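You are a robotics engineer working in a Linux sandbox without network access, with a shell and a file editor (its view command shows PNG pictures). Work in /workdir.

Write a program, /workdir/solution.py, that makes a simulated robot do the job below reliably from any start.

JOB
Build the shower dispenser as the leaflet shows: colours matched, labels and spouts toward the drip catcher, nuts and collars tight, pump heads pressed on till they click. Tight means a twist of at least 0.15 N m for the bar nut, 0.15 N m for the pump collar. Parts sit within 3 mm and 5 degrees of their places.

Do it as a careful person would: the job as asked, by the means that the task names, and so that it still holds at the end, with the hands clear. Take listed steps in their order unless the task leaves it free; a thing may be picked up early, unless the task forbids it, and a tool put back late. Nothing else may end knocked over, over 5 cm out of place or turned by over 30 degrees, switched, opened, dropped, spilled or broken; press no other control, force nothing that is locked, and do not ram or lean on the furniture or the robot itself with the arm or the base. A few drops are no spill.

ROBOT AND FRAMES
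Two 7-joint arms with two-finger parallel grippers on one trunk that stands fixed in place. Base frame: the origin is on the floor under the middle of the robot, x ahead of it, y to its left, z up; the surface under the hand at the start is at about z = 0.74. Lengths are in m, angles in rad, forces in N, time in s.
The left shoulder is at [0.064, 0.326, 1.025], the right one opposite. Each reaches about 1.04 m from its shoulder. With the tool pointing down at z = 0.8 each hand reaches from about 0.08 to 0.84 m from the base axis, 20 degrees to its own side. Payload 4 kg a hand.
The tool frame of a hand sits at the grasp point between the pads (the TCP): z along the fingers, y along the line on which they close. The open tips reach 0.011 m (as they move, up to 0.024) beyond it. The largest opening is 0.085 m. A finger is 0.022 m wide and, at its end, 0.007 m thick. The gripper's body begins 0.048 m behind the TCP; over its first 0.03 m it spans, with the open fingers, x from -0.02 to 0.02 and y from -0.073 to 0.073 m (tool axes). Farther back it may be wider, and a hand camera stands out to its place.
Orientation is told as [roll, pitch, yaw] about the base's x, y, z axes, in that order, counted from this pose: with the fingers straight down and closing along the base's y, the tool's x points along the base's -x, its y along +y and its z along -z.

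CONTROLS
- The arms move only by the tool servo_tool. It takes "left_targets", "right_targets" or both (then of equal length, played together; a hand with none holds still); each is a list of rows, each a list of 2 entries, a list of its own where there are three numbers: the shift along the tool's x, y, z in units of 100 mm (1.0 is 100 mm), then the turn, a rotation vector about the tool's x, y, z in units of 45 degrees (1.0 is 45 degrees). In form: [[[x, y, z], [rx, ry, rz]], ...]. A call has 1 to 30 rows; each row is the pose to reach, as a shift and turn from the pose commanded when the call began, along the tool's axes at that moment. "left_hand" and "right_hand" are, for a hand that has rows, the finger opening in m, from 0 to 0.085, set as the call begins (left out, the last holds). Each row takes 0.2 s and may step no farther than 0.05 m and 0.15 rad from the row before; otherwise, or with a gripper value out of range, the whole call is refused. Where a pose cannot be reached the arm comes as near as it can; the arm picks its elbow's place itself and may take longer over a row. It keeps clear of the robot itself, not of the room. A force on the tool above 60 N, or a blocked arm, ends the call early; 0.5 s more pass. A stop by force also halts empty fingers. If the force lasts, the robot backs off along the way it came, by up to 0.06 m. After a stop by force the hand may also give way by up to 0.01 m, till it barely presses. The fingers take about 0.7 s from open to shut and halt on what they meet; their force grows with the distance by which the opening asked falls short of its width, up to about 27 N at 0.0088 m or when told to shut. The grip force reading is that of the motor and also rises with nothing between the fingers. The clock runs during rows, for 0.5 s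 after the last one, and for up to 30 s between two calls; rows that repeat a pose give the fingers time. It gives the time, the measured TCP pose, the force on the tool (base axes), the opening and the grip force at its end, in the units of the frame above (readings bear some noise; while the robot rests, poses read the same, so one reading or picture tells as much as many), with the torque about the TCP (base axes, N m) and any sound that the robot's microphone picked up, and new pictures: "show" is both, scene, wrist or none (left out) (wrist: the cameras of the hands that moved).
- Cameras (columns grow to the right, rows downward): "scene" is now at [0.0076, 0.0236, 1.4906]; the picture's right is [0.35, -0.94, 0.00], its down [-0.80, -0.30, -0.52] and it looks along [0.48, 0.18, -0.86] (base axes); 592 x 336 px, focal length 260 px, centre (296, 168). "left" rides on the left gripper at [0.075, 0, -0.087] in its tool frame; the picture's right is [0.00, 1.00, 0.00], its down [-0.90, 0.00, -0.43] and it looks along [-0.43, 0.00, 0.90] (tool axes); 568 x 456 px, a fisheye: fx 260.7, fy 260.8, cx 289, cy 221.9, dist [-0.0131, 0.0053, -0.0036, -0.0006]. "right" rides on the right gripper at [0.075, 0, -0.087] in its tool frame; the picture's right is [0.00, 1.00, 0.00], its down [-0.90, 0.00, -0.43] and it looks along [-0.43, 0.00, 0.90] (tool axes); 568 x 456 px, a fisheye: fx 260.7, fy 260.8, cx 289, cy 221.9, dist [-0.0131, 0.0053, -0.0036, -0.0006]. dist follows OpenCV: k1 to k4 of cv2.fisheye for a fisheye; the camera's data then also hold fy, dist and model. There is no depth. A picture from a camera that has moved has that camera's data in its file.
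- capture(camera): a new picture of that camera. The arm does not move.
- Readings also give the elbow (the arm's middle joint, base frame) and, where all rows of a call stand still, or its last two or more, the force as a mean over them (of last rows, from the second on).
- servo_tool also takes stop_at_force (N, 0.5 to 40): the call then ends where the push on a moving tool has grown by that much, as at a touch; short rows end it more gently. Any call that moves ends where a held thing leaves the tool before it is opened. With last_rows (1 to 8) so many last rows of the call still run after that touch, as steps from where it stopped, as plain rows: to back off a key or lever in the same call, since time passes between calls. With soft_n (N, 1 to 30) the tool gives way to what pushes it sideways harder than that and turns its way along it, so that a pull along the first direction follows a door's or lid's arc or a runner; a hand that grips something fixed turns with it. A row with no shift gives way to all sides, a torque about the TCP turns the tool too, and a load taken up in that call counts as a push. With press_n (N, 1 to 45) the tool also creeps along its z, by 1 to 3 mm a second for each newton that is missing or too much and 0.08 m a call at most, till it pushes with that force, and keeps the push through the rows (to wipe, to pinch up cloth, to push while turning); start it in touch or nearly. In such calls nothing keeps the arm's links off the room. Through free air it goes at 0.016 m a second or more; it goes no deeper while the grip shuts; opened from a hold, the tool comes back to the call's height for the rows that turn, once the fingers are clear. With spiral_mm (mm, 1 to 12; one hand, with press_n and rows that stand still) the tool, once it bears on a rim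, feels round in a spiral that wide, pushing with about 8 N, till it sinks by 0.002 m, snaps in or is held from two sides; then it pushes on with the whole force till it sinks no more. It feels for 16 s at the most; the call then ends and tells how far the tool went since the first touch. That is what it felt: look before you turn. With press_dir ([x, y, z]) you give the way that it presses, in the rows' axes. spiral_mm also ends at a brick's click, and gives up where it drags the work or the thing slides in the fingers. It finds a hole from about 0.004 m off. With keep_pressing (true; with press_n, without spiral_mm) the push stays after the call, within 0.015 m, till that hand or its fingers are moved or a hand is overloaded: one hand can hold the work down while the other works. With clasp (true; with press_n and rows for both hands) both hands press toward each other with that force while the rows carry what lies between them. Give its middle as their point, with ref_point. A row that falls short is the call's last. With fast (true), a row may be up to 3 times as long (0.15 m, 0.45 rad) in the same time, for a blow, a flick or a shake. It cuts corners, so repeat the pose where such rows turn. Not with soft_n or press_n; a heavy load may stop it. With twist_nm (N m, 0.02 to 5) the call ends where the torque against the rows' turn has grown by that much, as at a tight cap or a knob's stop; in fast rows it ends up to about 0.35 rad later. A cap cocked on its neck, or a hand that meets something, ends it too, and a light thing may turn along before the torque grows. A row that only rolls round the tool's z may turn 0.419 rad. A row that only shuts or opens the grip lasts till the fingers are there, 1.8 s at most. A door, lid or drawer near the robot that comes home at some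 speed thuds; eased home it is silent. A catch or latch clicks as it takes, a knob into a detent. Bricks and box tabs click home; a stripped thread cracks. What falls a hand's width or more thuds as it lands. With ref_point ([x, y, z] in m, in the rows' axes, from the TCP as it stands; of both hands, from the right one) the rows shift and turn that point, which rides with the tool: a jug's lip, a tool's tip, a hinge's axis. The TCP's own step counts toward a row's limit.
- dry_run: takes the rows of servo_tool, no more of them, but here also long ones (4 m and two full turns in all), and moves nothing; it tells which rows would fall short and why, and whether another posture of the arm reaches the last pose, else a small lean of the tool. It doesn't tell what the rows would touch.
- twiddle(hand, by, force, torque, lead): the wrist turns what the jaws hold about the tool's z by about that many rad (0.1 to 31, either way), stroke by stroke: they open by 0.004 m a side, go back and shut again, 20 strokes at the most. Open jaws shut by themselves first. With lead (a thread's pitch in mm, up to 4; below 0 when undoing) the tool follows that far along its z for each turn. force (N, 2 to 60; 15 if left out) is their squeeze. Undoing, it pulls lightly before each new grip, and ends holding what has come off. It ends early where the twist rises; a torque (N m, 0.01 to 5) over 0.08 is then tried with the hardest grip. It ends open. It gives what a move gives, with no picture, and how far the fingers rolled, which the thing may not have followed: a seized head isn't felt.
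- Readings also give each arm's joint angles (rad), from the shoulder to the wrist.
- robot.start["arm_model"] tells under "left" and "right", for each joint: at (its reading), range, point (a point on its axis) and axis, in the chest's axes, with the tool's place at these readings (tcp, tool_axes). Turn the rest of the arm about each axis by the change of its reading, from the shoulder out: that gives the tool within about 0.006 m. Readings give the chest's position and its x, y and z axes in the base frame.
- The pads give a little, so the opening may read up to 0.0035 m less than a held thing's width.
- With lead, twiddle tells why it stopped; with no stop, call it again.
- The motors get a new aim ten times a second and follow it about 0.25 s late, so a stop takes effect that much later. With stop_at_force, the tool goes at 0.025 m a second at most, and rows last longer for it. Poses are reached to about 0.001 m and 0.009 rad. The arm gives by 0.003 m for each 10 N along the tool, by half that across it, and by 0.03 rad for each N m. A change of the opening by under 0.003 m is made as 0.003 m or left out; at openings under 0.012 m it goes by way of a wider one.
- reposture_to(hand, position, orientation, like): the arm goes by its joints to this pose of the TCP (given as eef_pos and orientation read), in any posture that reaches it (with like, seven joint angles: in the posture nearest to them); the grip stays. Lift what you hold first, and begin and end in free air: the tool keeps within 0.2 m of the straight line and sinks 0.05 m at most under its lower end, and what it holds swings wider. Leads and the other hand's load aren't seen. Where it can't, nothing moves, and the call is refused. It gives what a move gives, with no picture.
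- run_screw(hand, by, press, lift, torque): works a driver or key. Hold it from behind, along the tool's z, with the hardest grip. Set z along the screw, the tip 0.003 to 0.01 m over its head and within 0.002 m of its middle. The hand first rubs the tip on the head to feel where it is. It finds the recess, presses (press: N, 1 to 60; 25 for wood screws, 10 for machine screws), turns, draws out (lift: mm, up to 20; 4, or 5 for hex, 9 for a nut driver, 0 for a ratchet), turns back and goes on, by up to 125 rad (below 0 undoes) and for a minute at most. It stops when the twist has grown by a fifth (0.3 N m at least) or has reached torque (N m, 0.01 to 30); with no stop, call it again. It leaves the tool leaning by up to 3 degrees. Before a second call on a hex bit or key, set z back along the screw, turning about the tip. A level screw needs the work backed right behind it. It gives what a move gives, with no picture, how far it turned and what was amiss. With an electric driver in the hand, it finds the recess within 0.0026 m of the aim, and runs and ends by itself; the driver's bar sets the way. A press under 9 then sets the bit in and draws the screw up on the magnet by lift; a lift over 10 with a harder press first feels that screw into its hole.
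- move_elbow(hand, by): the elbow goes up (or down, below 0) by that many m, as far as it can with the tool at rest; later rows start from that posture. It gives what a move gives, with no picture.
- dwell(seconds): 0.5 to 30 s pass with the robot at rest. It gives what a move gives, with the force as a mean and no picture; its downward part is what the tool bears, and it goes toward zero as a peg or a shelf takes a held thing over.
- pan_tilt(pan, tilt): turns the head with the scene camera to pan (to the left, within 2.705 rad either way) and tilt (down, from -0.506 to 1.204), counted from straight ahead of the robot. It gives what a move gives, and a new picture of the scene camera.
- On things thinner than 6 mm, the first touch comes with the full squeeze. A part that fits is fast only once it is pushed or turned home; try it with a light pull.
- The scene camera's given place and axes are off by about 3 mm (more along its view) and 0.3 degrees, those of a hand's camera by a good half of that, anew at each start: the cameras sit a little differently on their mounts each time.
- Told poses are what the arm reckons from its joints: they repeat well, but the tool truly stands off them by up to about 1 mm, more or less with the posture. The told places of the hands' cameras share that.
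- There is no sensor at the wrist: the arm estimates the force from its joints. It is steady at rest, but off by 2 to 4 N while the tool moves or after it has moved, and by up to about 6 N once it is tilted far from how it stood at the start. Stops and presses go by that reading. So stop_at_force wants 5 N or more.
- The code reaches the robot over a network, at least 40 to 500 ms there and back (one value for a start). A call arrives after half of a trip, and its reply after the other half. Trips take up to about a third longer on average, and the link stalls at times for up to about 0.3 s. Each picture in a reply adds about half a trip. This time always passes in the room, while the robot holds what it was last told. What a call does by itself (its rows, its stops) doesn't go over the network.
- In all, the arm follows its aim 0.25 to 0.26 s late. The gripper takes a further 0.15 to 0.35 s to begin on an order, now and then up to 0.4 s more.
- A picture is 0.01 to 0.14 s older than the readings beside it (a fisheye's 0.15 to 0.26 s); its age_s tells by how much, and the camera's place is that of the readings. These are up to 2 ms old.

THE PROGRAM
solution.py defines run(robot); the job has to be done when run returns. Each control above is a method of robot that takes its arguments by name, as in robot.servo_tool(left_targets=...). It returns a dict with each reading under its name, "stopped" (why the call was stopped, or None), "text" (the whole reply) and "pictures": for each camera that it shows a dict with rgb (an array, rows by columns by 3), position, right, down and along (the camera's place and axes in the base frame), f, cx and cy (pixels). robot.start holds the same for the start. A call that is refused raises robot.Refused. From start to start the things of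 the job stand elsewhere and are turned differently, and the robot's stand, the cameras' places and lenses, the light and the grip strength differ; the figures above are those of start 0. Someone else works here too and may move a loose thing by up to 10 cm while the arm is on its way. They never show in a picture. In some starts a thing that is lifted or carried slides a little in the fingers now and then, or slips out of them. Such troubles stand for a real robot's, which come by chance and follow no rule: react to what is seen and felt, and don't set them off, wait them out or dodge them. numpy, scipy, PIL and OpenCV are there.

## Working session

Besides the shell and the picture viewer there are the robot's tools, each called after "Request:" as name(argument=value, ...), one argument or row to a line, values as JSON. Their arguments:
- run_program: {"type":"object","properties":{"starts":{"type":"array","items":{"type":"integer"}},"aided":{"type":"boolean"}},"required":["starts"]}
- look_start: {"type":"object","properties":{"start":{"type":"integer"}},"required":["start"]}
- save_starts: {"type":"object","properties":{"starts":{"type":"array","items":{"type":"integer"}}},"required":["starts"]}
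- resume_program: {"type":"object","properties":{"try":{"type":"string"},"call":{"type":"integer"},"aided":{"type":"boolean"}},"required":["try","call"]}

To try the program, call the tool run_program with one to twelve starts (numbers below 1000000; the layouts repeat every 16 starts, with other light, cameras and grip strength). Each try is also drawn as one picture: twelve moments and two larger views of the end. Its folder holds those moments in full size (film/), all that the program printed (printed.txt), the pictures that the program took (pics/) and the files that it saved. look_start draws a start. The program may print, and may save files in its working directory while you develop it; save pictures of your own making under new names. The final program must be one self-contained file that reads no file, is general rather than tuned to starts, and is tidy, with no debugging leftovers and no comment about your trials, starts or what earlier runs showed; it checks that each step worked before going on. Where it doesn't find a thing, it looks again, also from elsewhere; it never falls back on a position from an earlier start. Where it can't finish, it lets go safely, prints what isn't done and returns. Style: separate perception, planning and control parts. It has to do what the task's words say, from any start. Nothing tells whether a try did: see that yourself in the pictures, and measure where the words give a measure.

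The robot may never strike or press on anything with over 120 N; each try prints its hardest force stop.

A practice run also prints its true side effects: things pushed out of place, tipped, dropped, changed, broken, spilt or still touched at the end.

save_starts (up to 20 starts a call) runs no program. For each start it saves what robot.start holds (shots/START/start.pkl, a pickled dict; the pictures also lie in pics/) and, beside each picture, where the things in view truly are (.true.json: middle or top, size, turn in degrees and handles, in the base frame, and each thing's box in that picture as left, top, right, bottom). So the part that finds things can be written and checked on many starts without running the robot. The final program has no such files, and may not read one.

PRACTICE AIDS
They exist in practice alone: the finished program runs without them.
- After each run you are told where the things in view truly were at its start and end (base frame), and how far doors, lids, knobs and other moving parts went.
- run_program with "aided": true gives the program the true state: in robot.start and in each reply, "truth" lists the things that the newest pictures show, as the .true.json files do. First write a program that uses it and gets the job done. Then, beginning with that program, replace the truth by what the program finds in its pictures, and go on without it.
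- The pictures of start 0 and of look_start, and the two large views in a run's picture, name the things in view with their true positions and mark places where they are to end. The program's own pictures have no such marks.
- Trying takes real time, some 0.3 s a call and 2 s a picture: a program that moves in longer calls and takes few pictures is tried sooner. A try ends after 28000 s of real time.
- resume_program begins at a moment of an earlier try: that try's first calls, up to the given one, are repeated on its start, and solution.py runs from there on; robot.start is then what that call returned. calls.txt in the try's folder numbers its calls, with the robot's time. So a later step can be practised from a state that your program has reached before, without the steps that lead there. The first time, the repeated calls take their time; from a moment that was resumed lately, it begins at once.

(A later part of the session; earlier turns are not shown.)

```bash
cd /workdir && cat src/d_planning.py src/e_control.py
```

```text
# =============================================================================
# Planning: where the hand can be, and how to hold a part for its seat
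# =============================================================================

TABLE_AREA = (0.15, -0.45), (0.85, 0.90)
OVER_LOOSE_THINGS = TABLE + 0.150       # nothing that may have been moved stands as high
TAKING, LEAVING, SNUG = 0.012, 0.008, 0.006     # by how much the fingers open round a part
SIGHT_LINE = np.linspace(CAMERA, (0, 0, 0.025), 60)


class Load(NamedTuple):
    """A thing in the hand."""
    thing: Thing
    in_tool: np.ndarray
    taken_from: np.ndarray


class Grasp(NamedTuple):
    cost: float
    tool: np.ndarray = None     # the tool's pose in the thing's frame
    opening: float = None
    blind: bool = False         # whether something hides the thing from the camera


class Reach:
    """The poses that the arm takes easily, with its elbow up."""

    UPPER_ARM, FOREARM, WRIST = 0.421, 0.314, 0.310

    def __init__(self, shoulder):
        self.shoulder = shoulder

    def middle_yaw(self, position):
        return bearing(position - self.shoulder) + np.pi

    def hand(self, pose):
        return hand_of(pose, self.middle_yaw(pose[:3, 3]))

    def allows(self, hand):
        fingers = hand.pose[:3, 2]
        arm = hand.position - self.WRIST * fingers - self.shoulder
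        length, out = np.linalg.norm(arm), np.hypot(*arm[:2])
        if not 0.27 < length < 0.712 or out < 0.12 or fingers[2] > -0.5:
            return False
        rise, gap = np.arctan2(arm[2], out), (self.UPPER_ARM ** 2 - self.FOREARM ** 2) / length
        upper_slope = rise + np.arccos((length + gap) / (2 * self.UPPER_ARM))
        fore_slope = rise - np.arccos((length - gap) / (2 * self.FOREARM))
        forearm = np.cos(fore_slope) * heading(bearing(arm)) + np.sin(fore_slope) * UP
        return upper_slope < 1.62 and forearm @ fingers > np.cos(1.95)

    def strain(self, hand):
        """Small for an upright hand with the wrist joint in the middle of its range."""
        return (abs(hand.yaw - self.middle_yaw(hand.position)) / np.pi) ** 4 + np.hypot(hand.pitch, hand.roll)


@lru_cache(maxsize=None)
def hand_skin(opening):
    points = np.vstack([block.skin() for block in hand_blocks(opening)])
    return points[points[:, 2] > -0.175]


@lru_cache(maxsize=None)
def shape_skin(shape):
    return np.vstack([block.skin() for block in shape.blocks])


def bulk(opening, load=None):
    """Points over the hand and its load, in the tool frame."""
    points = hand_skin(round(opening, 3))
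    return np.vstack([points, carry(load.in_tool, shape_skin(load.thing.shape))]) if load else points


class Relief:
    """A height map of the known things, grown sideways by several margins."""

    CELL, MARGINS = 0.001, (0.002, 0.005, 0.009, 0.016)

    def __init__(self, things):
        self.low, high = np.array(TABLE_AREA)
        heights = np.full(np.rint((high - self.low) / self.CELL).astype(int)[::-1], TABLE, np.float32)
        outlines = [carry(thing.pose, block.corners()) for thing in things for block in thing.shape.blocks]
        for corners in sorted(outlines, key=lambda corners: corners[:, 2].max()):
            cv2.fillConvexPoly(heights, cv2.convexHull(self.cells(corners)), corners[:, 2].max())
        sizes = [1 + 2 * round(margin / self.CELL) for margin in self.MARGINS]
        self.maps = np.dstack([cv2.dilate(heights, cv2.getStructuringElement(cv2.MORPH_ELLIPSE, (n, n)))
                               for n in sizes])

    def cells(self, points):
        return np.rint((points[:, :2] - self.low) / self.CELL).astype(np.int32)

    def headroom(self, points, hand):
        """Per point of the tool frame and per margin, the height over what is below."""
        points = carry(hand.pose, points)
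        x, y = np.clip(self.cells(points), 0, np.array(self.maps.shape[1::-1]) - 1).T
        return points[:, 2:] - self.maps[y, x]

    def crowding(self, points, hand):
        """0 in the open, more near things, infinite where the hand would touch."""
        inside = (self.headroom(points, hand) < 0).sum(axis=0)
        return np.inf if inside[0] else np.sqrt(inside[1:]) @ (0.15, 0.05, 0.02)

    def clear_height(self, points, hand):
        """The lowest height of the TCP at which the hand is well clear here."""
        return hand.position[2] - self.headroom(points, hand)[:, -1].min() + 0.012

    def cruise_height(self, points, start, goal):
        """The lowest height of the TCP for a safe straight move between two places."""
        ends = np.array([np.r_[hand.position[:2], 0, hand[1:]] for hand in (start, goal)])
        count = 2 + int(np.abs(ends[1] - ends[0]) @ (100, 100, 0, 12, 12, 12))
        hands = [Hand(row[:3], *row[3:]) for row in np.linspace(*ends, count)]
        return max(max(self.clear_height(points, hand),
                       OVER_LOOSE_THINGS - carry(hand.pose, points)[:, 2].min()) for hand in hands)


def askew(kind, yaw):
    return kind is HEADS and abs(np.cos(yaw)) > 0.1


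def grip(kind, yaw, pitch):
    """The tool's pose in a part's frame. A leaning finger is set with its low
    corner near the part's axis, so that the pads cover as much as they can; on a
    head that is taken askew, the fingers keep off the spout."""
    axes = Hand(np.zeros(3), yaw, pitch).pose[:3, :3]
    off_middle = -0.006 * np.clip(pitch / 0.3, -1, 1)
    if askew(kind, yaw):
        off_middle = 0.0065 * np.sign(np.sin(yaw))
    low_corner = 0.011 * abs(np.sin(pitch)) + off_middle * np.sin(pitch)
    height = kind.tips + max(low_corner - kind.dip, 0)
    return frame(UP * height - axes @ (off_middle, 0, tip_reach(kind.span)), axes)


def peek(hand, thing):
    """The hand raised from a grasp till the fingertips are just over the thing."""
    top = carry(thing.pose, thing.shape.hull)[:, 2].max()
    return hand.raised(top + 0.012 - carry(hand.pose, (0, 0, tip_reach(thing.kind.span)))[2])


def between_pads(planned, reached):
    """A part's pose in the tool frame once the pads have centred and squared it."""
    off = reached @ inverse(planned)
    return frame(off[:3, 3] * (1, 0, 1), turned(turn_of(off[:3, :3]) * (0, 1, 0))) @ planned


class Planner:
    """Chooses hand poses that are in reach and clear of the known things."""

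    LEANS = (0.0, 0.15, 0.3, 0.45, 0.6, 0.75, -0.15, -0.3, -0.45, -0.6, -0.75)

    def __init__(self, reach, things):
        self.reach, self.relief = reach, Relief(things)

    def cost(self, hand, load, slack):
        """Of coming down to this pose for a part, or going up from it."""
        kind = load.thing.kind
        lowest = carry(hand.pose @ load.in_tool, load.thing.shape.hull)[:, 2].min()
        lifted = hand.raised(max(OVER_LOOSE_THINGS - lowest, kind.entry + 0.03))
        points = bulk(kind.span + slack)
        if not (self.reach.allows(hand) and self.reach.allows(lifted)):
            return np.inf
        if carry(hand.pose, points)[:, 2].min() < lowest:
            return np.inf
        return self.reach.strain(hand) + self.relief.crowding(points, hand)

    def seating(self, load, seat):
        """The cheapest way round to set a load on its seat: (cost, its pose there)."""
        kind = load.thing.kind
        poses = [seat @ upright((0, 0, 0), k * TURN / kind.seatings) for k in range(kind.seatings)]
        costs = [self.cost(self.reach.hand(pose @ inverse(load.in_tool)), load, LEAVING) for pose in poses]
        return min(costs), poses[np.argmin(costs)]

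    def takings(self, thing, shunned):
        """The ways to take a thing. Hands like the shunned ones have failed before."""
        kind = thing.kind
        for yaw, lean, station in product(kind.grips, self.LEANS, kind.stations):
            tool = frame((station, 0, 0)) @ grip(kind, yaw, lean)
            hand, load = self.reach.hand(thing.pose @ tool), Load(thing, inverse(tool), thing.pose)
            for slack, price in ((TAKING, 0.0), (SNUG, 1.0)):
                cost = self.cost(hand, load, slack) + price
                if np.isfinite(cost):
                    blind = self.relief.headroom(SIGHT_LINE, peek(hand, thing))[:, 1].min() < 0
                    cost += 2 * abs(lean) + 10 * abs(station) + 1.5 * blind + askew(kind, yaw)
                    cost += sum(np.cos(hand.yaw - other.yaw) ** 2 for other in shunned)
                    yield Grasp(cost, tool, kind.span + slack, blind)

    def grasp(self, thing, seat, shunned=()):
        """The cheapest way to take a thing to its seat."""
        best = Grasp(np.inf)
        for option in sorted(self.takings(thing, shunned), key=lambda option: option.cost):
            if option.cost >= best.cost - 0.1:
                break
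            cost = option.cost + self.seating(Load(thing, inverse(option.tool), thing.pose), seat)[0]
            if cost < best.cost:
                best = option._replace(cost=cost)
        return best

    def vantage(self, hand, point, points, floor=None):
        """A pose, turned like the hand, with the camera over a point or as nearly as
        the arm allows, and as low as is safe; None if there is none."""
        over = at_height(point, 0) - at_height(carry(hand.pose, CAMERA), 0)
        for share in (1.0, 0.6, 0.3, 0.0):
            there = hand.at(hand.position + share * over)
            lowest = (self.relief.cruise_height(points, there, there) if floor is None
                      else max(self.relief.clear_height(points, there), floor))
            for rise in (0.0, 0.03, 0.06):
                if self.reach.allows(there.at_height(lowest + rise)):
                    return there.at_height(lowest + rise)
        return None

    def overlook(self, point, points, floor=None, yaw=None):
        """A vantage over a point, leaning if the point is too far for an upright hand."""
        middle = self.reach.middle_yaw(point)
        yaw = middle if yaw is None else middle + wrap(yaw - middle)
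        hands = [self.vantage(Hand(point, yaw, lean), point, points, floor) for lean in self.LEANS]
        return min((hand for hand in hands if hand), default=None,
                   key=lambda hand: abs(hand.pitch) + 10 * spacing(carry(hand.pose, CAMERA), point))


def survey_hands(shift):
    """Poses from which the camera sees the whole table, in a loop."""
    places = [(0.36, 0.72), (0.37, 0.50), (0.39, 0.28), (0.36, 0.06), (0.36, -0.16)]
    places += [(0.52, y) for y in (-0.08, 0.12, 0.32, 0.52, 0.72)]
    return [Hand(np.array([x + shift[0], y + shift[1], 1.02]), TURN / 4) for x, y in places]


def calibration_hands(reach, stand):
    """High and low poses for the open hand, with the camera all round the stand."""
    centre, along = stand[:3, 3], stand[:3, 0]
    middle = reach.middle_yaw(centre)
    across = middle + wrap(yaw_of(stand) + TURN / 4 - middle, np.pi)
    diagonals = middle + wrap(yaw_of(stand) - middle, TURN / 4) + (np.arange(4) - 1.5) * TURN / 4
    high = [Hand(centre + side * 0.08 * along + 0.06 * heading(across) + 0.17 * UP, across)
            for side in (-1, 1)]
    high += [Hand(centre + 0.21 * UP, yaw) for yaw in diagonals]
    return ([hand for hand in high if reach.allows(hand)],
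            [Hand(centre + 0.07 * UP, yaw) for yaw in diagonals[::-1]])


class Scene:
    """What is known of the things on the table. A thing that is in the hand, or
    hasn't been found, has no pose."""

    def __init__(self, reach):
        self.reach = reach
        self.stand, self.rack = Thing(STANDS), Thing(RACKS)
        self.loose = [Thing(BARS), Thing(CATCHERS),
                      *(Thing(kind, colour) for kind in (FLASKS, RINGS) for colour in COLOURS),
                      *(Thing(kind) for kind in [COLLARS] * 3 + [HEADS] * 3 + [NUTS] * 2)]
        self.vacant = []    # flat places from which parts have been taken

    def unpack_rack(self):
        self.rack.shape = RACK
        self.loose += [Thing(CORES, pose=self.rack.pose @ frame(hole)) for hole in RACK_HOLES]

    def fitted(self, part, step):
        self.loose.remove(part)
        self.stand.shape = self.stand.shape.with_parts([(part.shape, step.seat)])

    def vacated(self, load):
        if load.thing.kind in (FLASKS, RINGS, COLLARS) and abs(load.taken_from[2, 3] - TRAY) < 0.002:
            self.vacant.append(load.taken_from[:3, 3])

    def known(self, but=None):
        return [thing for thing in (self.stand, self.rack, *self.loose)
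                if thing.pose is not None and thing is not but]

    def planner(self, but=None):
        return Planner(self.reach, self.known(but))

    def seat(self, step):
        return self.stand.pose @ frame(step.seat)

    def start(self, step):
        """The pose from which the step's part is screwed or pressed on, or its seat."""
        return self.seat(step) @ frame(UP * step.kind.drive)

    def sits(self, part, step, raised=0.0):
        """Whether a part is on its seat, or above it by no more than it may be raised."""
        off = inverse(self.seat(step)) @ part.pose
        period, hull = part.shape.period, part.shape.hull
        rise = (carry(off, hull) - hull)[:, 2].max()
        return (np.hypot(*off[:2, 3]) < 0.0035 and rise < raised + 0.0033
                and (not period or abs(wrap(yaw_of(off), period)) < 0.07))

    def parking(self, load):
        """Where to put a load down: where it was, but a head not back on its peg."""
        if load.thing.kind is HEADS:
            return upright(self.vacant[-1], yaw_of(load.taken_from))
        return load.taken_from


# =============================================================================
# Control
# =============================================================================

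TOUCHED, LOST_HOLD = "force on the tool changed", "left the tool"     # in the robot's replies


class Setback(Exception):
    """Something didn't go as planned, and the step has to be tried afresh."""


class Arm:
    """Moves one hand through absolute poses by way of the relative servo rows."""

    STEP, SWING = 0.04, 0.135                           # most per row
    SCATTER = np.diag([0.0005] * 3 + [0.004] * 3) ** 2  # of reached about commanded poses
    DRIFT = np.diag([0.00012] * 3 + [0.0003] * 3) ** 2

    def __init__(self, robot, side):
        self.robot, self.side = robot, side
        self.shoulder = np.add(robot.start["chest position"],
                               at_height(robot.start["arm_model"][side]["point"][0], 0))
        self.clicks = 0
        self.read(robot.start)
        self.resume()

    def read(self, reply, yaw_near=None):
        """Takes in a reply. The whole turns of the yaw follow from the wrist joint."""
        self.reply = reply
        self.clicks += any(sound in str(reply.get("heard")) for sound in ("snap", "click"))
        self.joints = reply[f"{self.side}_joint angles"]
        self.width = reply[f"{self.side}_grip_width"]
        self.force = np.array(reply[f"{self.side}_ft_force"])
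        position = np.array(reply[f"{self.side}_eef_pos"])
        roll, pitch, yaw = reply[f"{self.side}_orientation"]
        if yaw_near is None:
            yaw_near = bearing(position - self.shoulder) + np.pi - self.joints[6]
        self.hand = Hand(position, yaw_near + wrap(yaw - yaw_near), pitch, roll)

    def resume(self):
        """After a call that steers by itself, rows count from where the hand is."""
        self.commanded, self.doubt = self.hand, self.SCATTER.copy()

    def move(self, goal=None, opening=None, step=STEP, hold=0, **options):
        """Goes straight to the goal. Returns why it was stopped, or None."""
        goal = self.commanded if goal is None else goal
        while True:
            start = np.r_[self.commanded.position, self.commanded[1:]]
            change = np.r_[goal.position, goal[1:]] - start
            count = int(np.ceil(max(np.linalg.norm(change[:3]) / step,
                                    np.abs(change[3:]).sum() / self.SWING, 1e-9)))
            last = count + hold <= 30
            shares = np.minimum(np.arange(1, (count + hold if last else 20) + 1) / count, 1)
            path = [Hand(p[:3], *p[3:]) for p in start + shares[:, None] * change]
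            asked = {key: value for key, value in options.items() if last or key != "show"}
            if opening is not None:
                asked[f"{self.side}_hand"], opening = float(opening), None
            stopped = self.follow(path, asked)
            if stopped or last:
                return stopped

    def follow(self, path, options):
        before, to_tool = self.commanded, inverse(self.commanded.pose)
        rows = [[list(step[:3, 3] / 0.1), list(turn_of(step[:3, :3]) / (np.pi / 4))]
                for step in (to_tool @ hand.pose for hand in path)]
        reply = self.robot.servo_tool(**{f"{self.side}_targets": rows}, **options)
        goal, stopped = path[-1], reply["stopped"]
        self.read(reply, None if stopped and self.side == "left" else goal.yaw)
        travel, miss = goal.position - before.position, self.hand.position - goal.position
        if stopped and TOUCHED in stopped and travel.any():
            line = travel / np.linalg.norm(travel)
            self.commanded = goal.at(goal.position + line * (miss @ line))
        elif stopped or "press_n" in options:
            self.resume()
        elif np.linalg.norm(miss) > 0.012:
            self.resume()
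            return "the arm fell short"
        else:
            self.commanded = goal
            if np.linalg.norm(travel) > 0.008 and "stop_at_force" not in options:
                self.reckon(travel)
        return stopped

    def reckon(self, travel):
        """A Kalman step on the commanded pose, which the robot doesn't tell."""
        lever = np.eye(6)
        lever[:3, 3:] = np.cross(np.eye(3), travel).T
        doubt = lever @ self.doubt @ lever.T + self.DRIFT
        gain = doubt @ np.linalg.inv(doubt + self.SCATTER)
        told, seen = self.commanded.pose, self.hand.pose
        error = np.r_[seen[:3, 3] - told[:3, 3], turn_of(seen[:3, :3] @ told[:3, :3].T)]
        self.commanded = hand_of(nudged(told, gain @ error), self.commanded.yaw)
        self.doubt = doubt - gain @ doubt

    def lower(self, goal, force, step=0.004):
        """Feels its way down to a goal. Returns how far above it the hand ends.
        A stop that comes with headway is tried again, as the force reading drifts."""
        for _ in range(8):
            before = self.hand.position[2]
            stopped = self.move(goal, step=step, stop_at_force=force)
            if TOUCHED not in (stopped or "") or before - self.hand.position[2] < 0.001:
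                break
        return self.hand.position[2] - goal.position[2]

    def feel_round(self, force, width_mm):
        """Presses down and spirals till the load sinks."""
        down = self.commanded.pose[:3, :3].T @ -UP
        self.move(hold=1, press_n=force, spiral_mm=width_mm, press_dir=list(down))

    def press_till_click(self, goal, depths):
        """Pushes by aiming ever deeper under a goal; the arm's give sets the force."""
        before = self.clicks
        for depth in depths:
            if self.clicks == before:
                self.move(goal.raised(-depth), step=0.001, hold=1)

    def screw(self, by, lead, torque):
        """Turns what is between the jaws, by up to an angle. Returns the angle rolled,
        and whether the twist rose to the torque."""
        rolled, stopped = 0.0, ""
        for _ in range(8):
            turn = np.copysign(min(abs(by) - rolled, 31), by)
            self.read(self.robot.twiddle(hand=self.side, by=turn, force=15, torque=torque, lead=lead * 1000))
            rolled += abs(self.reply.get("fingers rolled", 0.0))
            stopped = self.reply["stopped"] or ""
            if rolled > abs(by) - 1 or "rose to the torque" in stopped or "off" in stopped.split():
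                break
        self.resume()
        return rolled, "rose to the torque" in stopped

    def tangled(self):
        return self.joints[1] < 0 or max(abs(self.joints[0]), abs(self.joints[2])) > 1.7

    def unwind(self):
        """Brings the arm into the posture that Reach reckons with."""
        self.read(self.robot.reposture_to(
            hand=self.side, position=[0.45, 0.3, 1.1], orientation=[0, 0, 0],
            like=[-0.2, 0.3, -0.4, 1.4, 0.15, 1.45, 2.8]))
        self.resume()
```

```bash
cd /workdir && cat src/f_job.py
```

```text
class Carrier:
    """Moves the left hand, and what it holds, among the known things."""

    TOUCH = 6.0     # the lightest touch that the arm feels reliably

    def __init__(self, arm, scene):
        self.arm, self.scene, self.load = arm, scene, None

    def bulk(self):
        return bulk(self.arm.width, self.load)

    def move(self, goal=None, **options):
        stopped = self.arm.move(goal, **options)
        self.check_load()
        if stopped:
            raise Setback(stopped)

    def lower(self, goal, **options):
        """Feels its way to a goal; returns how far above it the hand was held up."""
        left = self.arm.lower(goal, self.TOUCH, **options)
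        self.check_load()
        return left

    def check_load(self):
        if self.load and (self.arm.width < 0.004 or LOST_HOLD in (self.arm.reply["stopped"] or "")):
            load, self.load = self.load, None
            load.thing.pose = upright(at_height(carry(self.arm.hand.pose, load.in_tool[:3, 3]), TRAY))
            raise Setback(f"the {load.thing.kind.name} slipped out of the fingers")

    def travel(self, goal, **options):
        """Goes up, over and down to a goal."""
        if goal is None:
            raise Setback("the place is out of reach")
        here = self.arm.commanded
        points = np.vstack([self.bulk(), bulk(options.get("opening", self.arm.width))])
        cruise = self.scene.planner().relief.cruise_height(points, here, goal)
        if here.position[2] < cruise - 0.003:
            self.move(here.at_height(cruise))
        if goal.position[2] >= cruise - 0.003:
            return self.move(goal, **options)
        self.move(goal.at_height(cruise), opening=options.pop("opening", None))
        if self.lower(goal) > 0.002:
            raise Setback("something is in the hand's way")
        if options:
            self.move(**options)

    def rise(self):
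        self.move(self.arm.commanded.at_height(max(self.arm.hand.position[2], 1.05)))

    def untangle(self):
        """Puts the arm right if it has swung over into another posture."""
        if self.arm.tangled():
            self.rise()
            self.arm.unwind()

    def take(self, thing, tool):
        """Comes down round a thing, to the tool pose in its frame, and grips it."""
        kind, hand = thing.kind, hand_of(thing.pose @ tool, self.arm.commanded.yaw)
        self.move(hand.at_height(self.arm.commanded.position[2]))
        if self.lower(hand) > 0.002:
            raise Setback(f"the fingers were held up beside the {kind.name}")
        opening = self.arm.width
        self.move(opening=0.0, hold=4)
        if abs(self.arm.width - kind.span) > 0.003:
            self.move(opening=opening, hold=4)
            raise Setback(f"the fingers missed the {kind.name}")
        in_tool = between_pads(inverse(tool), inverse(self.arm.hand.pose) @ thing.pose)
        self.load, thing.pose = Load(thing, in_tool, thing.pose), None

    def insert(self, goal):
        """Lowers the load onto a seat, feeling round where it is held up."""
        kind, floor = self.load.thing.kind, goal.position[2] - 0.002
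        if self.lower(goal.at_height(floor), step=0.0025) - 0.002 > kind.caught:
            self.arm.feel_round(8, 2.5)
            self.check_load()
            if self.lower(self.arm.commanded.at_height(floor), step=0.0025) - 0.002 > kind.caught:
                raise Setback(f"the {kind.name} doesn't go onto its seat")

    def let_go(self, pose):
        """Opens the fingers; the load is expected to settle at the pose."""
        thing, self.load = self.load.thing, None
        thing.pose = pose
        self.move(opening=thing.kind.span + LEAVING, hold=4)

    def put_down(self, pose):
        """Sets the load down on the table, so that it can be taken afresh."""
        hand = self.scene.reach.hand(pose @ inverse(self.load.in_tool))
        self.travel(hand.raised(0.03 + self.load.thing.kind.entry))
        self.lower(hand.raised(-0.006))
        self.let_go(pose)


# =============================================================================
# Looking: which pictures to take, and what they mean for the scene
# =============================================================================

class Scout:
    """Takes pictures and keeps the scene up to date."""

    def __init__(self, carrier):
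        self.carrier, self.arm, self.scene = carrier, carrier.arm, carrier.scene
        self.reach, self.stand = self.scene.reach, self.scene.stand
        self.mount = np.zeros(6)

    def look(self, hand, near=False, **options):
        """The view from a pose; a near one is reached in a straight line."""
        (self.carrier.move if near else self.carrier.travel)(hand, hold=2, show="wrist", **options)
        pose, load = self.arm.hand.pose, self.carrier.load
        held = load and (load.thing.shape, pose @ load.in_tool)
        return View(self.arm.reply["pictures"]["left"], self.mount, pose, self.arm.width, held)

    def take_stock(self, views, low, high, things):
        """Confirms the things where they were, or else finds them in the area."""
        for thing in things:
            found = thing.pose is not None and sighted(views, thing, thing.pose, 0.005)
            thing.pose = settled(views, thing, found.pose) if found and found.score > FOUND else None
        plan = Plan(views, low, high)
        for thing in things:
            if thing.pose is None:
                found = discover(plan, thing, self.scene.known())
                thing.pose = settled(views, thing, found.pose) if found else None

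    def survey(self, things):
        """Looks over the whole table for those of the things that aren't found, and
        again from elsewhere if need be. Returns the last views."""
        views = []
        for shift in ((0, 0), (0, 0.10), (0.05, -0.06)):
            missing = [thing for thing in things if thing.pose is None]
            if missing:
                views = [self.look(hand) for hand in survey_hands(shift) if self.reach.allows(hand)]
                self.take_stock(views, *TABLE_AREA, missing)
        for thing in things:
            if thing.pose is None:
                raise Setback(f"the {thing.kind.name} isn't to be seen")
        return views

    def find_again(self, thing):
        """Looks for a thing round its last place, then everywhere."""
        if thing.pose is not None:
            centre, planner = thing.position, self.scene.planner()
            back = self.reach.middle_yaw(centre)
            places = [centre + 0.07 * heading(back + k * TURN / 4) for k in (1, 2, 3)]
            hands = [planner.overlook(place, self.carrier.bulk(), floor=0.99) for place in places]
            span = 0.13 + thing.shape.radius
            self.take_stock([self.look(hand) for hand in hands if hand], centre - span, centre + span, [thing])
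        self.survey([thing])

    def calibrate(self):
        """Measures the camera's mount on the stand's dots. Returns their colours."""
        high, low = calibration_hands(self.reach, self.stand.pose)
        views = [self.look(hand) for hand in high]
        found = None
        if views and sighted(views[-1:], self.stand, self.stand.pose, 0.008):
            self.carrier.travel(low[0])
            views += [self.look(hand, near=True) for hand in low]
            found = calibrate(views, self.stand.pose)
        if not found:
            self.find_again(self.stand)
            raise Setback("the stand's dots aren't clear")
        self.mount, self.stand.pose = found
        colours = [colour_at(views, self.stand.pose @ frame((x, 0, 0)), 0.010, 0.012) for x in POCKETS]
        if set(colours) != set(COLOURS):
            raise Setback("the colours of the stand's dots aren't clear")
        return colours

    def find_everything(self):
        """Finds the stand, calibrates on it, and then finds the parts. Returns the
        colours of the stand's dots."""
        views = self.survey([self.stand])
        colours = persist(self.calibrate)
        for view in views:
            view.remount(self.mount)
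        parts = [self.scene.rack, *self.scene.loose]
        self.take_stock(views, *TABLE_AREA, parts)
        self.survey(parts)
        self.scene.unpack_rack()
        return colours

    def spot(self, thing):
        """A fresh view of a loose thing from above, wherever it now is."""
        for _ in range(3):
            if thing.pose is not None:
                aside = 0.04 * heading(self.reach.middle_yaw(thing.position) + TURN / 4)
                point = thing.position + aside * (thing.kind is CORES)
                opening = thing.kind.span + TAKING
                view = self.look(self.scene.planner().overlook(point, bulk(opening)), opening=opening)
                found = sighted([view], thing, thing.pose, 0.006)
                if found:
                    thing.pose = frame(at_height(found.pose[:3, 3], thing.position[2]), found.pose[:3, :3])
                    return view
            self.find_again(thing)
        raise Setback(f"the {thing.kind.name} can't be made out")

    def find_label(self, flask):
        """Turns the flask's frame so that the label is its front."""
        faces = [flask.pose @ upright((0, 0, 0), k * TURN / 4) for k in range(4)]
        for pose in sorted(faces, key=lambda pose: -pose[:3, 1] @ (flask.position - self.arm.shoulder)):
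            hand = self.scene.planner().overlook(carry(pose, (0, -0.11, 0)), self.carrier.bulk(),
                                                 yaw=yaw_of(pose) + TURN / 4)
            if hand and has_label(self.look(hand), pose):
                flask.pose = pose
                return
        raise Setback("no label shows on the flask")

    def close_in(self, thing, grasp, first_view):
        """Brings the open fingers just over a thing and refines its pose from there."""
        hand = peek(self.reach.hand(thing.pose @ grasp.tool), thing)
        views = [first_view, self.look(hand, opening=grasp.opening)]
        found = sighted(views[1:], thing, thing.pose, 0.003) and sighted(views, thing, thing.pose, 0.003)
        if found:
            thing.pose = settled(views, thing, found.pose)
        elif not grasp.blind and thing.kind is not CORES:   # a shaded core melts into its rack
            raise Setback(f"the {thing.kind.name} isn't where it was")

    def look_at_seat(self, step, hover):
        """Two views of a seat, the second from the pose that hover() gives; the
        stand's pose is brought up to date. Returns the views."""
        for _ in range(3):
            aside = 0.06 * hover().pose[:3, 1] * (step.kind is BARS)
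            point = self.scene.start(step)[:3, 3] + aside
            views = [self.look(self.scene.planner().vantage(hover(), point, self.carrier.bulk()))]
            if self.follow_stand(views):
                views.append(self.look(hover()))
                if self.follow_stand(views[1:]) and self.follow_stand(views):
                    return views
            self.find_again(self.stand)
        raise Setback("the stand can't be made out")

    def follow_stand(self, views):
        """Refines the stand's pose; it counts as pushed only where that fits clearly better."""
        firm, pushed = (fit(views, self.stand.shape, self.stand.pose, sliding(STAND, reach))
                        for reach in (0.0005, 0.006))
        found = pushed if pushed.score > firm.score + 0.05 else firm
        if found.score > FOUND:
            self.stand.pose = found.pose
        return found.score > FOUND

    def true_start(self, step, views):
        """Where the step's part is to be set, centred on what guides it there."""
        start, edges = self.scene.start(step), self.stand.shape.edges
        if step.kind.guide is None:
            return start
        near = np.hypot(edges[:, 0] - step.seat[0], edges[:, 1] - step.seat[1]) < 0.0175
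        guide = self.stand.shape.showing(edges[near & (edges[:, 2] > step.kind.guide)])
        found = fit(views, guide, self.stand.pose, sliding(guide, 0.002)[:2])
        return found.pose @ inverse(self.stand.pose) @ start if found.score > SEEN else start

    def check_grip(self, view):
        """Measures how the load lies in the fingers. A catcher shows too little of that."""
        load = self.carrier.load
        if load.thing.kind is not CATCHERS:
            found = grip_seen(view, load.thing.kind, view.hand_pose @ load.in_tool)
            if found.score > SEEN:
                self.carrier.load = load._replace(in_tool=inverse(view.hand_pose) @ found.pose)

    def inspect(self, thing):
        """Measures a part that the hand has just left on the stand. Returns whether
        it was seen there."""
        here, planner, points = self.arm.commanded, self.scene.planner(), self.carrier.bulk()
        above = here.at_height(planner.relief.cruise_height(points, here, here) + 0.01)
        views = [self.look(above, near=True)]
        aside = -0.06 * self.stand.pose[:3, 1] * thing.kind.long
        for turn in (0, TURN / 4, -TURN / 4):
            hand = planner.overlook(thing.position + aside, points, yaw=here.yaw + turn)
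            views += [self.look(hand)] if hand else []
            self.follow_stand(views[-2:])
            found = seated(views[-2:], thing.kind, thing.pose)
            if found:
                thing.pose = found.pose
                return True
        return False


# =============================================================================
# The job
# =============================================================================

def persist(action, *arguments, tries=5):
    for left in reversed(range(tries)):
        try:
            return action(*arguments)
        except Setback as setback:
            if not left:
                raise
            print(f"Trying again: {setback}.")


class Builder:
    """Carries out the leaflet's steps."""

    TIGHTENING = 0.25   # N m

    def __init__(self, robot):
        self.robot, self.arm = robot, Arm(robot, "left")
        self.scene = Scene(Reach(self.arm.shoulder))
        self.carrier = Carrier(self.arm, self.scene)
        self.scout = Scout(self.carrier)
        self.steps = leaflet(COLOURS)
        self.begin_step()

    def begin_step(self):
        self.part = None    # the part that has been taken for the step
        self.on_seat = False
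        self.shunned = []   # the grasps that have failed
        self.fumbles = 0    # how often it hasn't gone onto its seat with this grip

    def build(self):
        right = Arm(self.robot, "right")
        right.move(right.hand.at_height(max(right.hand.position[2], 1.15)))
        right.move(right.hand.at((0.25, -0.58, 1.15)))
        self.carrier.untangle()
        self.steps = leaflet(self.scout.find_everything())
        while self.steps:
            persist(self.install, self.steps[0], tries=10)
            self.scene.fitted(self.part, self.steps.pop(0))
            self.begin_step()

    def install(self, step):
        """Takes a step on from wherever it stands."""
        if not self.on_seat:
            if self.carrier.load and self.fumbles >= 2:
                self.put_back()
            if not self.carrier.load:
                self.pick(self.part or self.choose(step), step)
            self.place(step)
        if step.kind.lead:
            self.screw(step)
        elif step.kind.drive:
            self.press(step)

    def choose(self, step):
        """Of the parts that would do for a step, the one that is easiest to take."""
        def cost(thing):
            return np.inf if thing.pose is None else self.grasp(thing, step).cost

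        options = [thing for thing in self.scene.loose
                   if thing.kind is step.kind and thing.colour == step.colour]
        return min(options, key=cost) if len(options) > 1 else options[0]

    def grasp(self, thing, step):
        return self.scene.planner(but=thing).grasp(thing, self.scene.start(step), self.shunned)

    def pick(self, thing, step):
        self.carrier.untangle()
        view = self.scout.spot(thing)
        if thing.kind is FLASKS:
            self.scout.find_label(thing)
        grasp = self.grasp(thing, step)
        if grasp.tool is None:
            self.scout.find_again(thing)
            raise Setback(f"there is no room to grasp the {thing.kind.name}")
        self.shunned.append(self.scene.reach.hand(thing.pose @ grasp.tool))
        self.scout.close_in(thing, grasp, view)
        self.carrier.take(thing, grasp.tool)
        self.part, self.shunned, self.fumbles = thing, [], 0
        self.clicks = self.arm.clicks
        self.scene.vacated(self.carrier.load)

    def put_back(self):
        self.carrier.put_down(self.scene.parking(self.carrier.load))

    def place(self, step):
        """Sets the load on its seat, lets go, and checks how it sits."""
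        kind, carrier, scene = step.kind, self.carrier, self.scene
        self.fumbles += 1
        cost, pose = scene.planner().seating(carrier.load, scene.start(step))
        if np.isinf(cost):
            raise Setback("the seat can't be reached with this grip")
        way_round = inverse(scene.start(step)) @ pose

        def hand_for(start):
            return scene.reach.hand(start @ way_round @ inverse(carrier.load.in_tool))

        def hover():
            return hand_for(scene.start(step)).raised(kind.entry - kind.drive + 0.025)

        views = self.scout.look_at_seat(step, hover)
        self.scout.check_grip(views[-1])
        start = self.scout.true_start(step, views)
        goal = hand_for(start)
        carrier.move(goal.raised(kind.entry - kind.drive + 0.005))
        carrier.insert(goal)
        carrier.let_go(start)
        if not (self.scout.inspect(self.part) and scene.sits(self.part, step, kind.drive)):
            raise Setback(f"the {kind.name} doesn't sit right")
        self.on_seat = True

    def screw(self, step):
        """Runs a nut or collar down its thread till it is tight."""
        kind, part = step.kind, self.part
        centre = at_height(part.position, self.scene.start(step)[2, 3])
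        hand = Hand(centre + grip(kind, 0, 0)[:3, 3], self.scene.reach.middle_yaw(centre))
        self.carrier.travel(hand, opening=kind.span + TAKING)
        thread = TURN * kind.drive / kind.lead
        rolled, tight = self.arm.screw(thread + 3 * TURN, kind.lead, self.TIGHTENING)
        part.pose = frame(centre - UP * kind.drive)
        seen = self.scout.inspect(part)
        if not tight or (rolled < 0.8 * thread and not (seen and self.scene.sits(part, step))):
            self.carrier.travel(hand.raised(part.position[2] - centre[2]))
            self.arm.screw(-rolled - TURN, -kind.lead, self.TIGHTENING)
            self.on_seat, part.pose = False, frame(centre)
            self.carrier.move(opening=kind.span + LEAVING, hold=4)
            raise Setback(f"the {kind.name} doesn't run down tight")

    def press(self, step):
        """Presses a head on with the shut fingertips till it clicks."""
        part, seat = self.part, self.scene.seat(step)
        top = at_height(part.position, seat[2, 3] + part.shape.top)
        home = Hand(top + UP * tip_reach(0), self.scene.reach.middle_yaw(top))
        if self.arm.clicks == self.clicks:
            self.carrier.travel(home.raised(step.kind.drive + 0.006), opening=0.0)
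            self.arm.press_till_click(home, (0.0005, 0.003, 0.0055))
        part.pose = frame(at_height(top, seat[2, 3]), part.pose[:3, :3])
        seen = self.scout.inspect(part)
        if self.arm.clicks == self.clicks and not (seen and self.scene.sits(part, step)):
            self.on_seat = False
            raise Setback("the pump head doesn't click")

    def withdraw(self):
        """Puts down what the hand still holds and takes it clear."""
        for action in ([self.put_back] if self.carrier.load else []) + [self.carrier.rise]:
            try:
                action()
            except (Setback, self.robot.Refused) as trouble:
                print(f"While withdrawing: {trouble}.")


def run(robot):
    builder = Builder(robot)
    try:
        builder.build()
    except (Setback, robot.Refused) as trouble:
        print(f"Stopped: {trouble}. Not done: {', '.join(map(str, builder.steps))}.")
    builder.withdraw()
```

```bash
cd /workdir && cat dev/hooks.py dev/lib.py; cat /tmp/fallen.py; cat /tmp/t33.py; cat /tmp/t7.py; cat dev/extra_drops.py; cat dev/sub.py dev/py
```

```text
# ---------------- development harness (not part of the final program) ----------------
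import os, pickle, time, traceback, glob as _glob
np.set_printoptions(suppress=True, linewidth=220, precision=4)
class Tape:
    def __init__(self, robot, old=None, upto=None):
        self.robot, self.log, self.n = robot, [], 0
        self.Refused = robot.Refused if robot else RuntimeError
        self.old, self.upto, self.truth = [], upto, {}
        if old:
            with open(old + '/tape.pkl', 'rb') as f:
                try:
                    while True: self.old.append(pickle.load(f))
                except EOFError: pass
        self.out = open('tape.pkl', 'wb') if robot else None
        self.start = self.back(0) if old else robot.start
        self.keep('start', {}, self.start)
    def back(self, n):
        r = dict(self.old[n][2]); r['pictures'] = {k: dict(p, rgb=cv2.imdecode(p['png'], 1)) for k, p in (r.get('pictures') or {}).items() if 'png' in p}
        return r
    def keep(self, name, kw, r):
        self.reply = r
        slim = dict(r, pictures={k: {'png': p['png'] if 'png' in p else cv2.imencode('.png', p['rgb'])[1], **{a: b for a, b in p.items() if a != 'rgb'}} for k, p in (r.get('pictures') or {}).items()})
        if self.out: pickle.dump((name, kw, slim), self.out); self.out.flush()
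        if r.get('truth') is not None: self.truth = r['truth']
    def __getattr__(self, name):
        def call(**kw):
            self.n += 1
            if self.old and self.n <= (self.upto or 10**9):
                if self.n >= len(self.old): raise SystemExit('tape ends')
                if self.old[self.n][0] != name or sorted(self.old[self.n][1]) != sorted(kw) or (name == 'servo_tool' and 'left_targets' in kw and np.abs(np.subtract(kw['left_targets'][-1], self.old[self.n][1]['left_targets'][-1])).max() > .1):
                    print('  !! tape differs at', self.n, name, sorted(kw), self.old[self.n][0], sorted(self.old[self.n][1]))
                    if not self.robot: raise SystemExit
                r = self.back(self.n)
            else:
                r = getattr(self.robot, name)(**kw)
            self.keep(name, kw, r)
            if r.get('heard') or (r['stopped'] and 'changed by as much' not in r['stopped']): say('   ~', name, r.get('heard'), r['stopped'])
            if 'spiral_mm' in kw: say('   ~spiral', r.get('the left tool went since the first touch'))
            return r
        return call
_print = print
def print(*a, **k):
    if not TAPE.robot: return _print(*a, **k)
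    with open('log.txt', 'a') as f: _print(*a, file=f)
    if not str(a[0]).startswith('[') and not str(a[0]).startswith('Trying'): _print(*a)
def say(*a): print(f"[{TAPE.n} {TAPE.reply['t']:.0f}s]", *a)
def note(tag, **k):
    if TAPE.robot:
        with open('notes.pkl', 'ab') as f: pickle.dump((tag, TAPE.n, k), f)
def mm(v): return np.round(np.asarray(v) * 1000, 1)
def dpose(a, b):
    d = inverse(a) @ b; return f"{mm(d[:3,3])} {np.round(np.degrees(turn_of(d[:3,:3])),1)}"
def spy(owner, name, after):
    inner = getattr(owner, name) if not isinstance(owner, dict) else owner[name]
    def outer(*a, **k):
        r = inner(*a, **k); after(r, *a, **k); return r
    owner.__setitem__(name, outer) if isinstance(owner, dict) else setattr(owner, name, outer)
def before(owner, name, first):
    inner = getattr(owner, name)
    def outer(*a, **k):
        first(*a, **k); return inner(*a, **k)
    setattr(owner, name, outer)
LAST = {}
spy(globals(), 'fit', lambda r, views, shape, pose, leeway, in_hand=False: LAST.update(fit=r, start=pose, views=views, shape=shape))
spy(globals(), 'grip_seen', lambda r, view, kind, pose: say(f'   in hand {r.score:.2f} seen {r.seen:.2f} foot', mm(view.hand_pose[:3,:3].T @ (r.pose[:3,3] - pose[:3,3])), np.round(np.degrees(view.hand_pose[:3,:3].T @ turn_of(r.pose[:3,:3] @ pose[:3,:3].T)), 1)))
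spy(globals(), 'settled', lambda r, views, thing, pose: len(views) == 2 and say(f"   at {r[:3,3]} yaw {np.degrees(yaw_of(r)):.0f} tilt {np.degrees(tilt_of(r)):.0f} free z {pose[2,3]:.4f} score {LAST['fit'].score:.2f}"))
spy(globals(), 'discover', lambda r, plan, t, o: (r is None or TAPE.n > 30) and say('   found', t.kind.name, t.colour or '', r and f'{r.pose[:3,3]} {np.degrees(yaw_of(r.pose)):.0f} {np.degrees(tilt_of(r.pose)):.0f} {r.score:.2f}'))
spy(globals(), 'sighted', lambda r, views, t, pose, reach: r is None and (reach != 0.003 or pose is t.pose) and say('   not sighted', t.kind.name, f"{LAST['fit'].score:.2f} {LAST['fit'].seen:.2f}"))
spy(globals(), 'seated', lambda r, views, kind, pose: say('   measured', r and f"{dpose(pose, r.pose)} score {r.score:.2f} seen {r.seen:.2f}"))
spy(Scout, 'calibrate', lambda r, b: say('mount', mm(b.mount), 'stand', b.stand.position, np.degrees(yaw_of(b.stand.pose)).round(1)))
before(Builder, 'install', lambda b, step: say('STEP', step, step.seat[0], f'cpu {time.process_time():.0f}'))
before(Scout, 'close_in', lambda s, t, g, v: (g.blind or g.cost > 3 or g.opening < t.kind.span + .01) and say(f'   grasp cost {g.cost:.1f} blind {g.blind} slack {g.opening - t.kind.span:.3f}'))
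spy(Builder, 'pick', lambda r, b, t, step: say(f'   picked w {b.arm.width:.4f} yaw-mid {b.arm.hand.yaw - b.scene.reach.middle_yaw(b.arm.hand.position):.2f} pitch {b.arm.hand.pitch:.2f} dev', mm(b.arm.hand.position - b.arm.commanded.position)))
spy(Scout, 'true_start', lambda r, b, step, views: say(f"   seat {r[:3,3]} guide {mm((inverse(b.scene.start(step)) @ r)[:2,3])} score {LAST['fit'].score:.2f} stand yaw {np.degrees(yaw_of(b.stand.pose)):.1f}"))
spy(Carrier, 'insert', lambda r, b, goal: say(f'   inserted dev', mm(b.arm.hand.position - goal.position), 'F', b.arm.force, f'pitch {b.arm.hand.pitch:.2f}'))
spy(Scene, 'sits', lambda r, s, part, step, *a: say('   sits', r, dpose(s.seat(step), part.pose)))
spy(Arm, 'screw', lambda r, a, *x: say('   screwed', r, a.hand.position))
spy(Arm, 'press_till_click', lambda r, a, g, d: say('   pressed', mm(a.hand.position - g.position), 'F', a.force))
before(Scout, 'check_grip', lambda b, view: note('grip', kind=b.carrier.load.thing.kind.name, in_tool=b.carrier.load.in_tool, mount=b.mount))
_run = run
def run(robot, old=None, upto=None):
    global TAPE
    cv2.setNumThreads(1)
    if robot and RESUME: old, upto = RESUME
    TAPE = Tape(robot, old, upto)
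    try: _run(TAPE)
    except Exception: print(traceback.format_exc())
    say('END', f'cpu {time.process_time():.0f}')
before_seated = seated
def seated(views, kind, pose):
    note('seated', kind=kind.name, pose=pose); return before_seated(views, kind, pose)
import sys,pickle,time,glob; sys.path.insert(0,'/workdir/dev')
for _f in sorted(glob.glob('/workdir/src/[a-f]_*.py')): exec(compile(open(_f).read(),_f,'exec'))
np.set_printoptions(suppress=True,linewidth=200,precision=4)
import mont as _m
def data(s,mount=np.zeros(6)):
    d=pickle.load(open(glob.glob(f'/workdir/runs/*_start{s}/data.pkl')[0],'rb')); V={}
    for l in d['log']: V.setdefault(l['tag'],[]).append(View(l['pic'],mount,frame(l['p'],l['axes']),l['w']))
    return V,d['truth']
def draw(view,shape,pose,half=None,scale=4,in_hand=False,text='',gamma=0.7):
    t=Trace(view,shape,pose,in_hand); c=t.pixels.mean(0) if len(t.pixels) else view.project(pose[:3,3])
    half=half or int(np.abs(t.pixels-c).max()+12); 
    M=np.array([[scale,0,-(c[0]-half)*scale],[0,scale,-(c[1]-half)*scale]],float)
    im=cv2.warpAffine((np.clip(view.rgb/255,0,1)**gamma*255).astype(np.uint8),M,(int(2*half*scale),)*2,flags=cv2.INTER_CUBIC)
    for p,w in zip(t.pixels,t.weights/t.edges[:,SHARE]*.002): cv2.circle(im,tuple(((M[:,:2]@p+M[:,2])*16).astype(int)),16,(255,0,0) if w>.9 else (255,255,0) if w>.35 else (255,0,255),-1,cv2.LINE_AA,4)
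    cv2.putText(im,text,(3,14),0,0.5,(255,255,255),3); cv2.putText(im,text,(3,14),0,0.5,(0,0,0),1); return im
def truth_pose(t):
    n=t['name']; y=np.radians(t['yaw']); c=np.array(t['centre'])
    if 'stand' in n: return upright(at_height(c+0.027*heading(y+np.pi/2),TABLE),y)
    if 'head' in n: return upright(at_height(c+0.0195*heading(y+np.pi/2),TRAY),y)
    return upright(at_height(c,t['foot_top_z'][0]),y)
def caldata(s):
    V,T=data(s); st=[truth_pose(t) for t in T if 'stand' in t['name']][0]
    m,p=calibrate(V['cal'],st)
    for vs in V.values():
        for v in vs: v.remount(m)
    return V,T,m,p,st
from tape import tape
def hand_at(r):
    a,b,c=r['left_orientation']; return Hand(np.array(r['left_eef_pos']),c,b,a)
def tview(T,n,mount=np.zeros(6),held=None):
    r=T[n][2]; p=r['pictures']['left']; h=hand_at(r).pose
    return View(dict(p,rgb=cv2.imdecode(p['png'],1)),mount,h,r['left_grip_width'],held and (held[0],h@held[1]))
def mm(v): return np.round(np.asarray(v)*1000,1)
def notes(run):
    out=[]
    with open(f'/workdir/runs/{run}/notes.pkl','rb') as f:
        try:
            while True: out.append(pickle.load(f))
        except EOFError: return out
KINDS={k.name:k for k in (CATCHERS,FLASKS,BARS,NUTS,RINGS,CORES,COLLARS,HEADS)}
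def postures(solid):
    for tilt in np.linspace(0, np.pi, 9):
        for spin in np.linspace(0, solid.period, 1 + int(solid.period * np.sin(tilt) / 0.45), endpoint=False):
            axes = turned([tilt, 0, 0]) @ turned(UP * spin)
            height = -((solid.hull - solid.middle) @ axes[2]).min()
            if height < 0.07:
                yield frame(UP * (TRAY + 0.003 + height) - axes @ solid.middle, axes)

def tumbling(solid, pose, reach):
    lever = pose[:3, 3] - carry(pose, solid.middle)
    arms = [np.linalg.norm(np.cross(solid.hull - solid.middle, axis), axis=1).max() for axis in np.eye(3)]
    turns = [axis * min(2.5 * reach / arm, 50 * reach) for axis, arm in zip(pose[:3, :3].T, arms)]
    return np.vstack([np.diag([reach, reach, 2.5 * reach, 0, 0, 0])[:3],
                      *(np.r_[np.cross(turn, lever), turn] for turn in turns[:3 if solid.period else 2])])

def fallen_fit(views, solid, pose, reaches):
    middle = carry(pose, solid.middle)
    views = sorted((v for v in views if v.sees(middle[None])[0]), key=lambda v: spacing(v.eye, middle))[:3]
    for reach in reaches:
        found = fit(views, solid, pose, tumbling(solid, pose, reach)); pose = found.pose
    return found

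def find_fallen(views, solid, low, high):
    plan = Plan(views, low, high, 0.002, 12)
    guesses = sorted((g for rest in postures(solid) for g in plan.search(solid, rest, solid.period if abs(rest[2,2]) > .99 else TURN, 3)), key=lambda g: -g[0])
    global TS; TS = time.time()
    fits = [(fallen_fit(views, solid, pose, (0.004, 0.002)), s, i) for i, (s, pose) in enumerate(guesses[:30])]
    return sorted(fits, key=lambda f: -f[0].score)
from lib import *
import mont
exec(open('/tmp/fallen.py').read())
ims=[]
NAME={'pump head':'head','pump core':'core','collar':'collar','nut':'nut','ring':'ring','drip catcher':'catcher','bar':'locking','flask':'flask'}
for run in sys.argv[1].split(','):
  T=tape(run); N=notes(run); mount=N[0][2]['mount']
  for tag,n,k in N:
    if tag!='drop' or (len(sys.argv)>2 and NAME[k['kind']] not in sys.argv[2]): continue
    kind=KINDS[k['kind']]; views=[tview(T,c,mount) for c in k['calls']]; t0=time.time(); c=k['centre']
    F=find_fallen(views,kind.fallen,c-0.12-kind.fallen.radius,c+0.12+kind.fallen.radius)
    print(run[-2:],n,kind.name,f'{TS-t0:.1f}+{time.time()-TS:.1f}s', [(t['centre'],t['tilt']) for t in T[n][2]['truth'] if NAME[k['kind']] in t['name'] and spacing(t['centre'],c)<.2])
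    shown=[]
    for f,s,i in F:
        m=carry(f.pose,kind.fallen.middle)
        if any(np.linalg.norm(m-a)<.01 and abs(tilt_of(f.pose)-b)<.3 for a,b in shown): continue
        shown.append((m,tilt_of(f.pose)))
        print(f'     #{i} {s:.2f} -> {f.score:.2f} seen {f.seen:.2f}',m.round(3),f'tilt {np.degrees(tilt_of(f.pose)):.0f}')
        if len(shown)==1:
            v=min(views,key=lambda v:spacing(v.eye,m)+(not v.sees(m[None])[0])); im=draw(v,kind.fallen,f.pose,text=f'{run[-2:]}:{n} {f.score:.2f}',scale=3); ims.append(cv2.resize(im,(300,300),interpolation=cv2.INTER_AREA))
        if len(shown)>2: break
mont.mont(ims,6)
from lib import *
CAL=pickle.load(open('dev/cal.pkl','rb'))
for s in map(int,sys.argv[1:]):
    V,T=data(s,CAL[s-16][0]); P=Plan(V['survey'],(0.15,-0.45),(0.80,0.9))
    R=Reach(np.array([.06,.33,1.025])); S=Scene(R); sc=[]
    for t in [S.stand,S.rack,*S.loose]:
        f=discover(P,t,S.known()); sc.append(f.score if f else 0)
        t.pose=settled(V['survey'],t,f.pose)
        if t.kind is FLASKS: t.pose=upright(t.position,wrap(yaw_of(t.pose),np.pi/2)-np.pi/2)
    S.unpack_rack(); out=[]; t0=time.time()
    for step in leaflet(COLOURS):
        g,t=min(((S.planner(t).grasp(t,S.start(step)),t) for t in S.loose if t.kind is step.kind and t.colour==step.colour),key=lambda o:o[0].cost)
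        if g.tool is None: out.append(f'{step} NONE')
        else:
            h=R.hand(t.pose@g.tool)
            out.append(f"{step.kind.name.split()[-1][:3]}{'' if abs(t.position[2]-step.kind.rests[0][2,3])<1e-4 else '!'} {g.cost:.1f}"+('B' if g.blind else '')+('A' if t.kind is HEADS and abs(g.tool[1,1])>.1 else '')+('S' if g.opening<t.kind.span+.01 else '')+(f' p{h.pitch:.2f}' if abs(h.pitch)>.1 else ''))
        S.fitted(t,step)
    print(s,f'{time.time()-t0:.0f}s min score {min(sc):.2f}','|'.join(out),flush=True)
def _build(self):
    right = Arm(self.robot, "right")
    right.move(right.hand.at_height(max(right.hand.position[2], 1.15)))
    right.move(right.hand.at((0.25, -0.58, 1.15)))
    self.carrier.untangle()
    steps = leaflet(self.scout.find_everything())
    rng = np.random.default_rng(int(self.scene.stand.position[0] * 1e5))
    note('inventory', mount=self.scout.mount, things=[(t.kind.name, t.colour, t.pose) for t in self.scene.known()])
    order = [s for k in (HEADS, CORES, COLLARS, NUTS) for s in steps if s.kind is k] + [steps[7], steps[0], steps[4]] + steps[1:4]
    self.scout.find_label = lambda flask: None
    for step in order:
        try:
            self.begin_step()
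            thing = self.choose(step)
            persist(self.pick, thing, step, tries=2)
            here = self.arm.commanded
            goal = self.scene.reach.hand(self.scene.planner().seating(self.carrier.load, self.scene.start(step))[1] @ inverse(self.carrier.load.in_tool))
            z = self.scene.planner().relief.cruise_height(self.carrier.bulk(), here, goal)
            self.carrier.move(here.at_height(z))
            a, b = np.r_[here.position[:2], z, here[1:]], np.r_[goal.position[:2], z, goal[1:]]
            p = a + rng.uniform(0.0, 0.4) * (b - a); self.carrier.move(Hand(p[:3], *p[3:]))
            self.carrier.load = None
            self.arm.move(goal.at_height(z), opening=min(thing.kind.span + 0.02, .085))
            d = b - p; centre = p[:3] + d[:3] * min(1, 0.09 / np.linalg.norm(d[:3])); centre[2] = TRAY
            self.scene.loose.remove(thing)
            back = self.scene.reach.middle_yaw(centre); calls = []
            for k in (1, 2, 3, 4):
                hand = self.scene.planner().overlook(centre + 0.07 * heading(back + k * TURN / 4), self.carrier.bulk(), floor=0.95)
                if hand: self.scout.look(hand); calls.append(TAPE.n)
            note('drop', kind=thing.kind.name, colour=thing.colour, centre=centre, calls=calls)
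        except Setback as e:
            say('setback', e); self.carrier.load = None
            if thing in self.scene.loose: self.scene.loose.remove(thing)
Builder.build = _build
def sub(f,a,b):
    import glob
    f=glob.glob(f'/workdir/src/{f}*')[0] if len(f)==1 else f
    s=open(f).read(); assert s.count(a)==1,(f,a,s.count(a)); open(f,'w').write(s.replace(a,b))
#!/bin/bash
PYTHONPATH=$PYTHONPATH:/workdir/dev exec python3 "$@"
```

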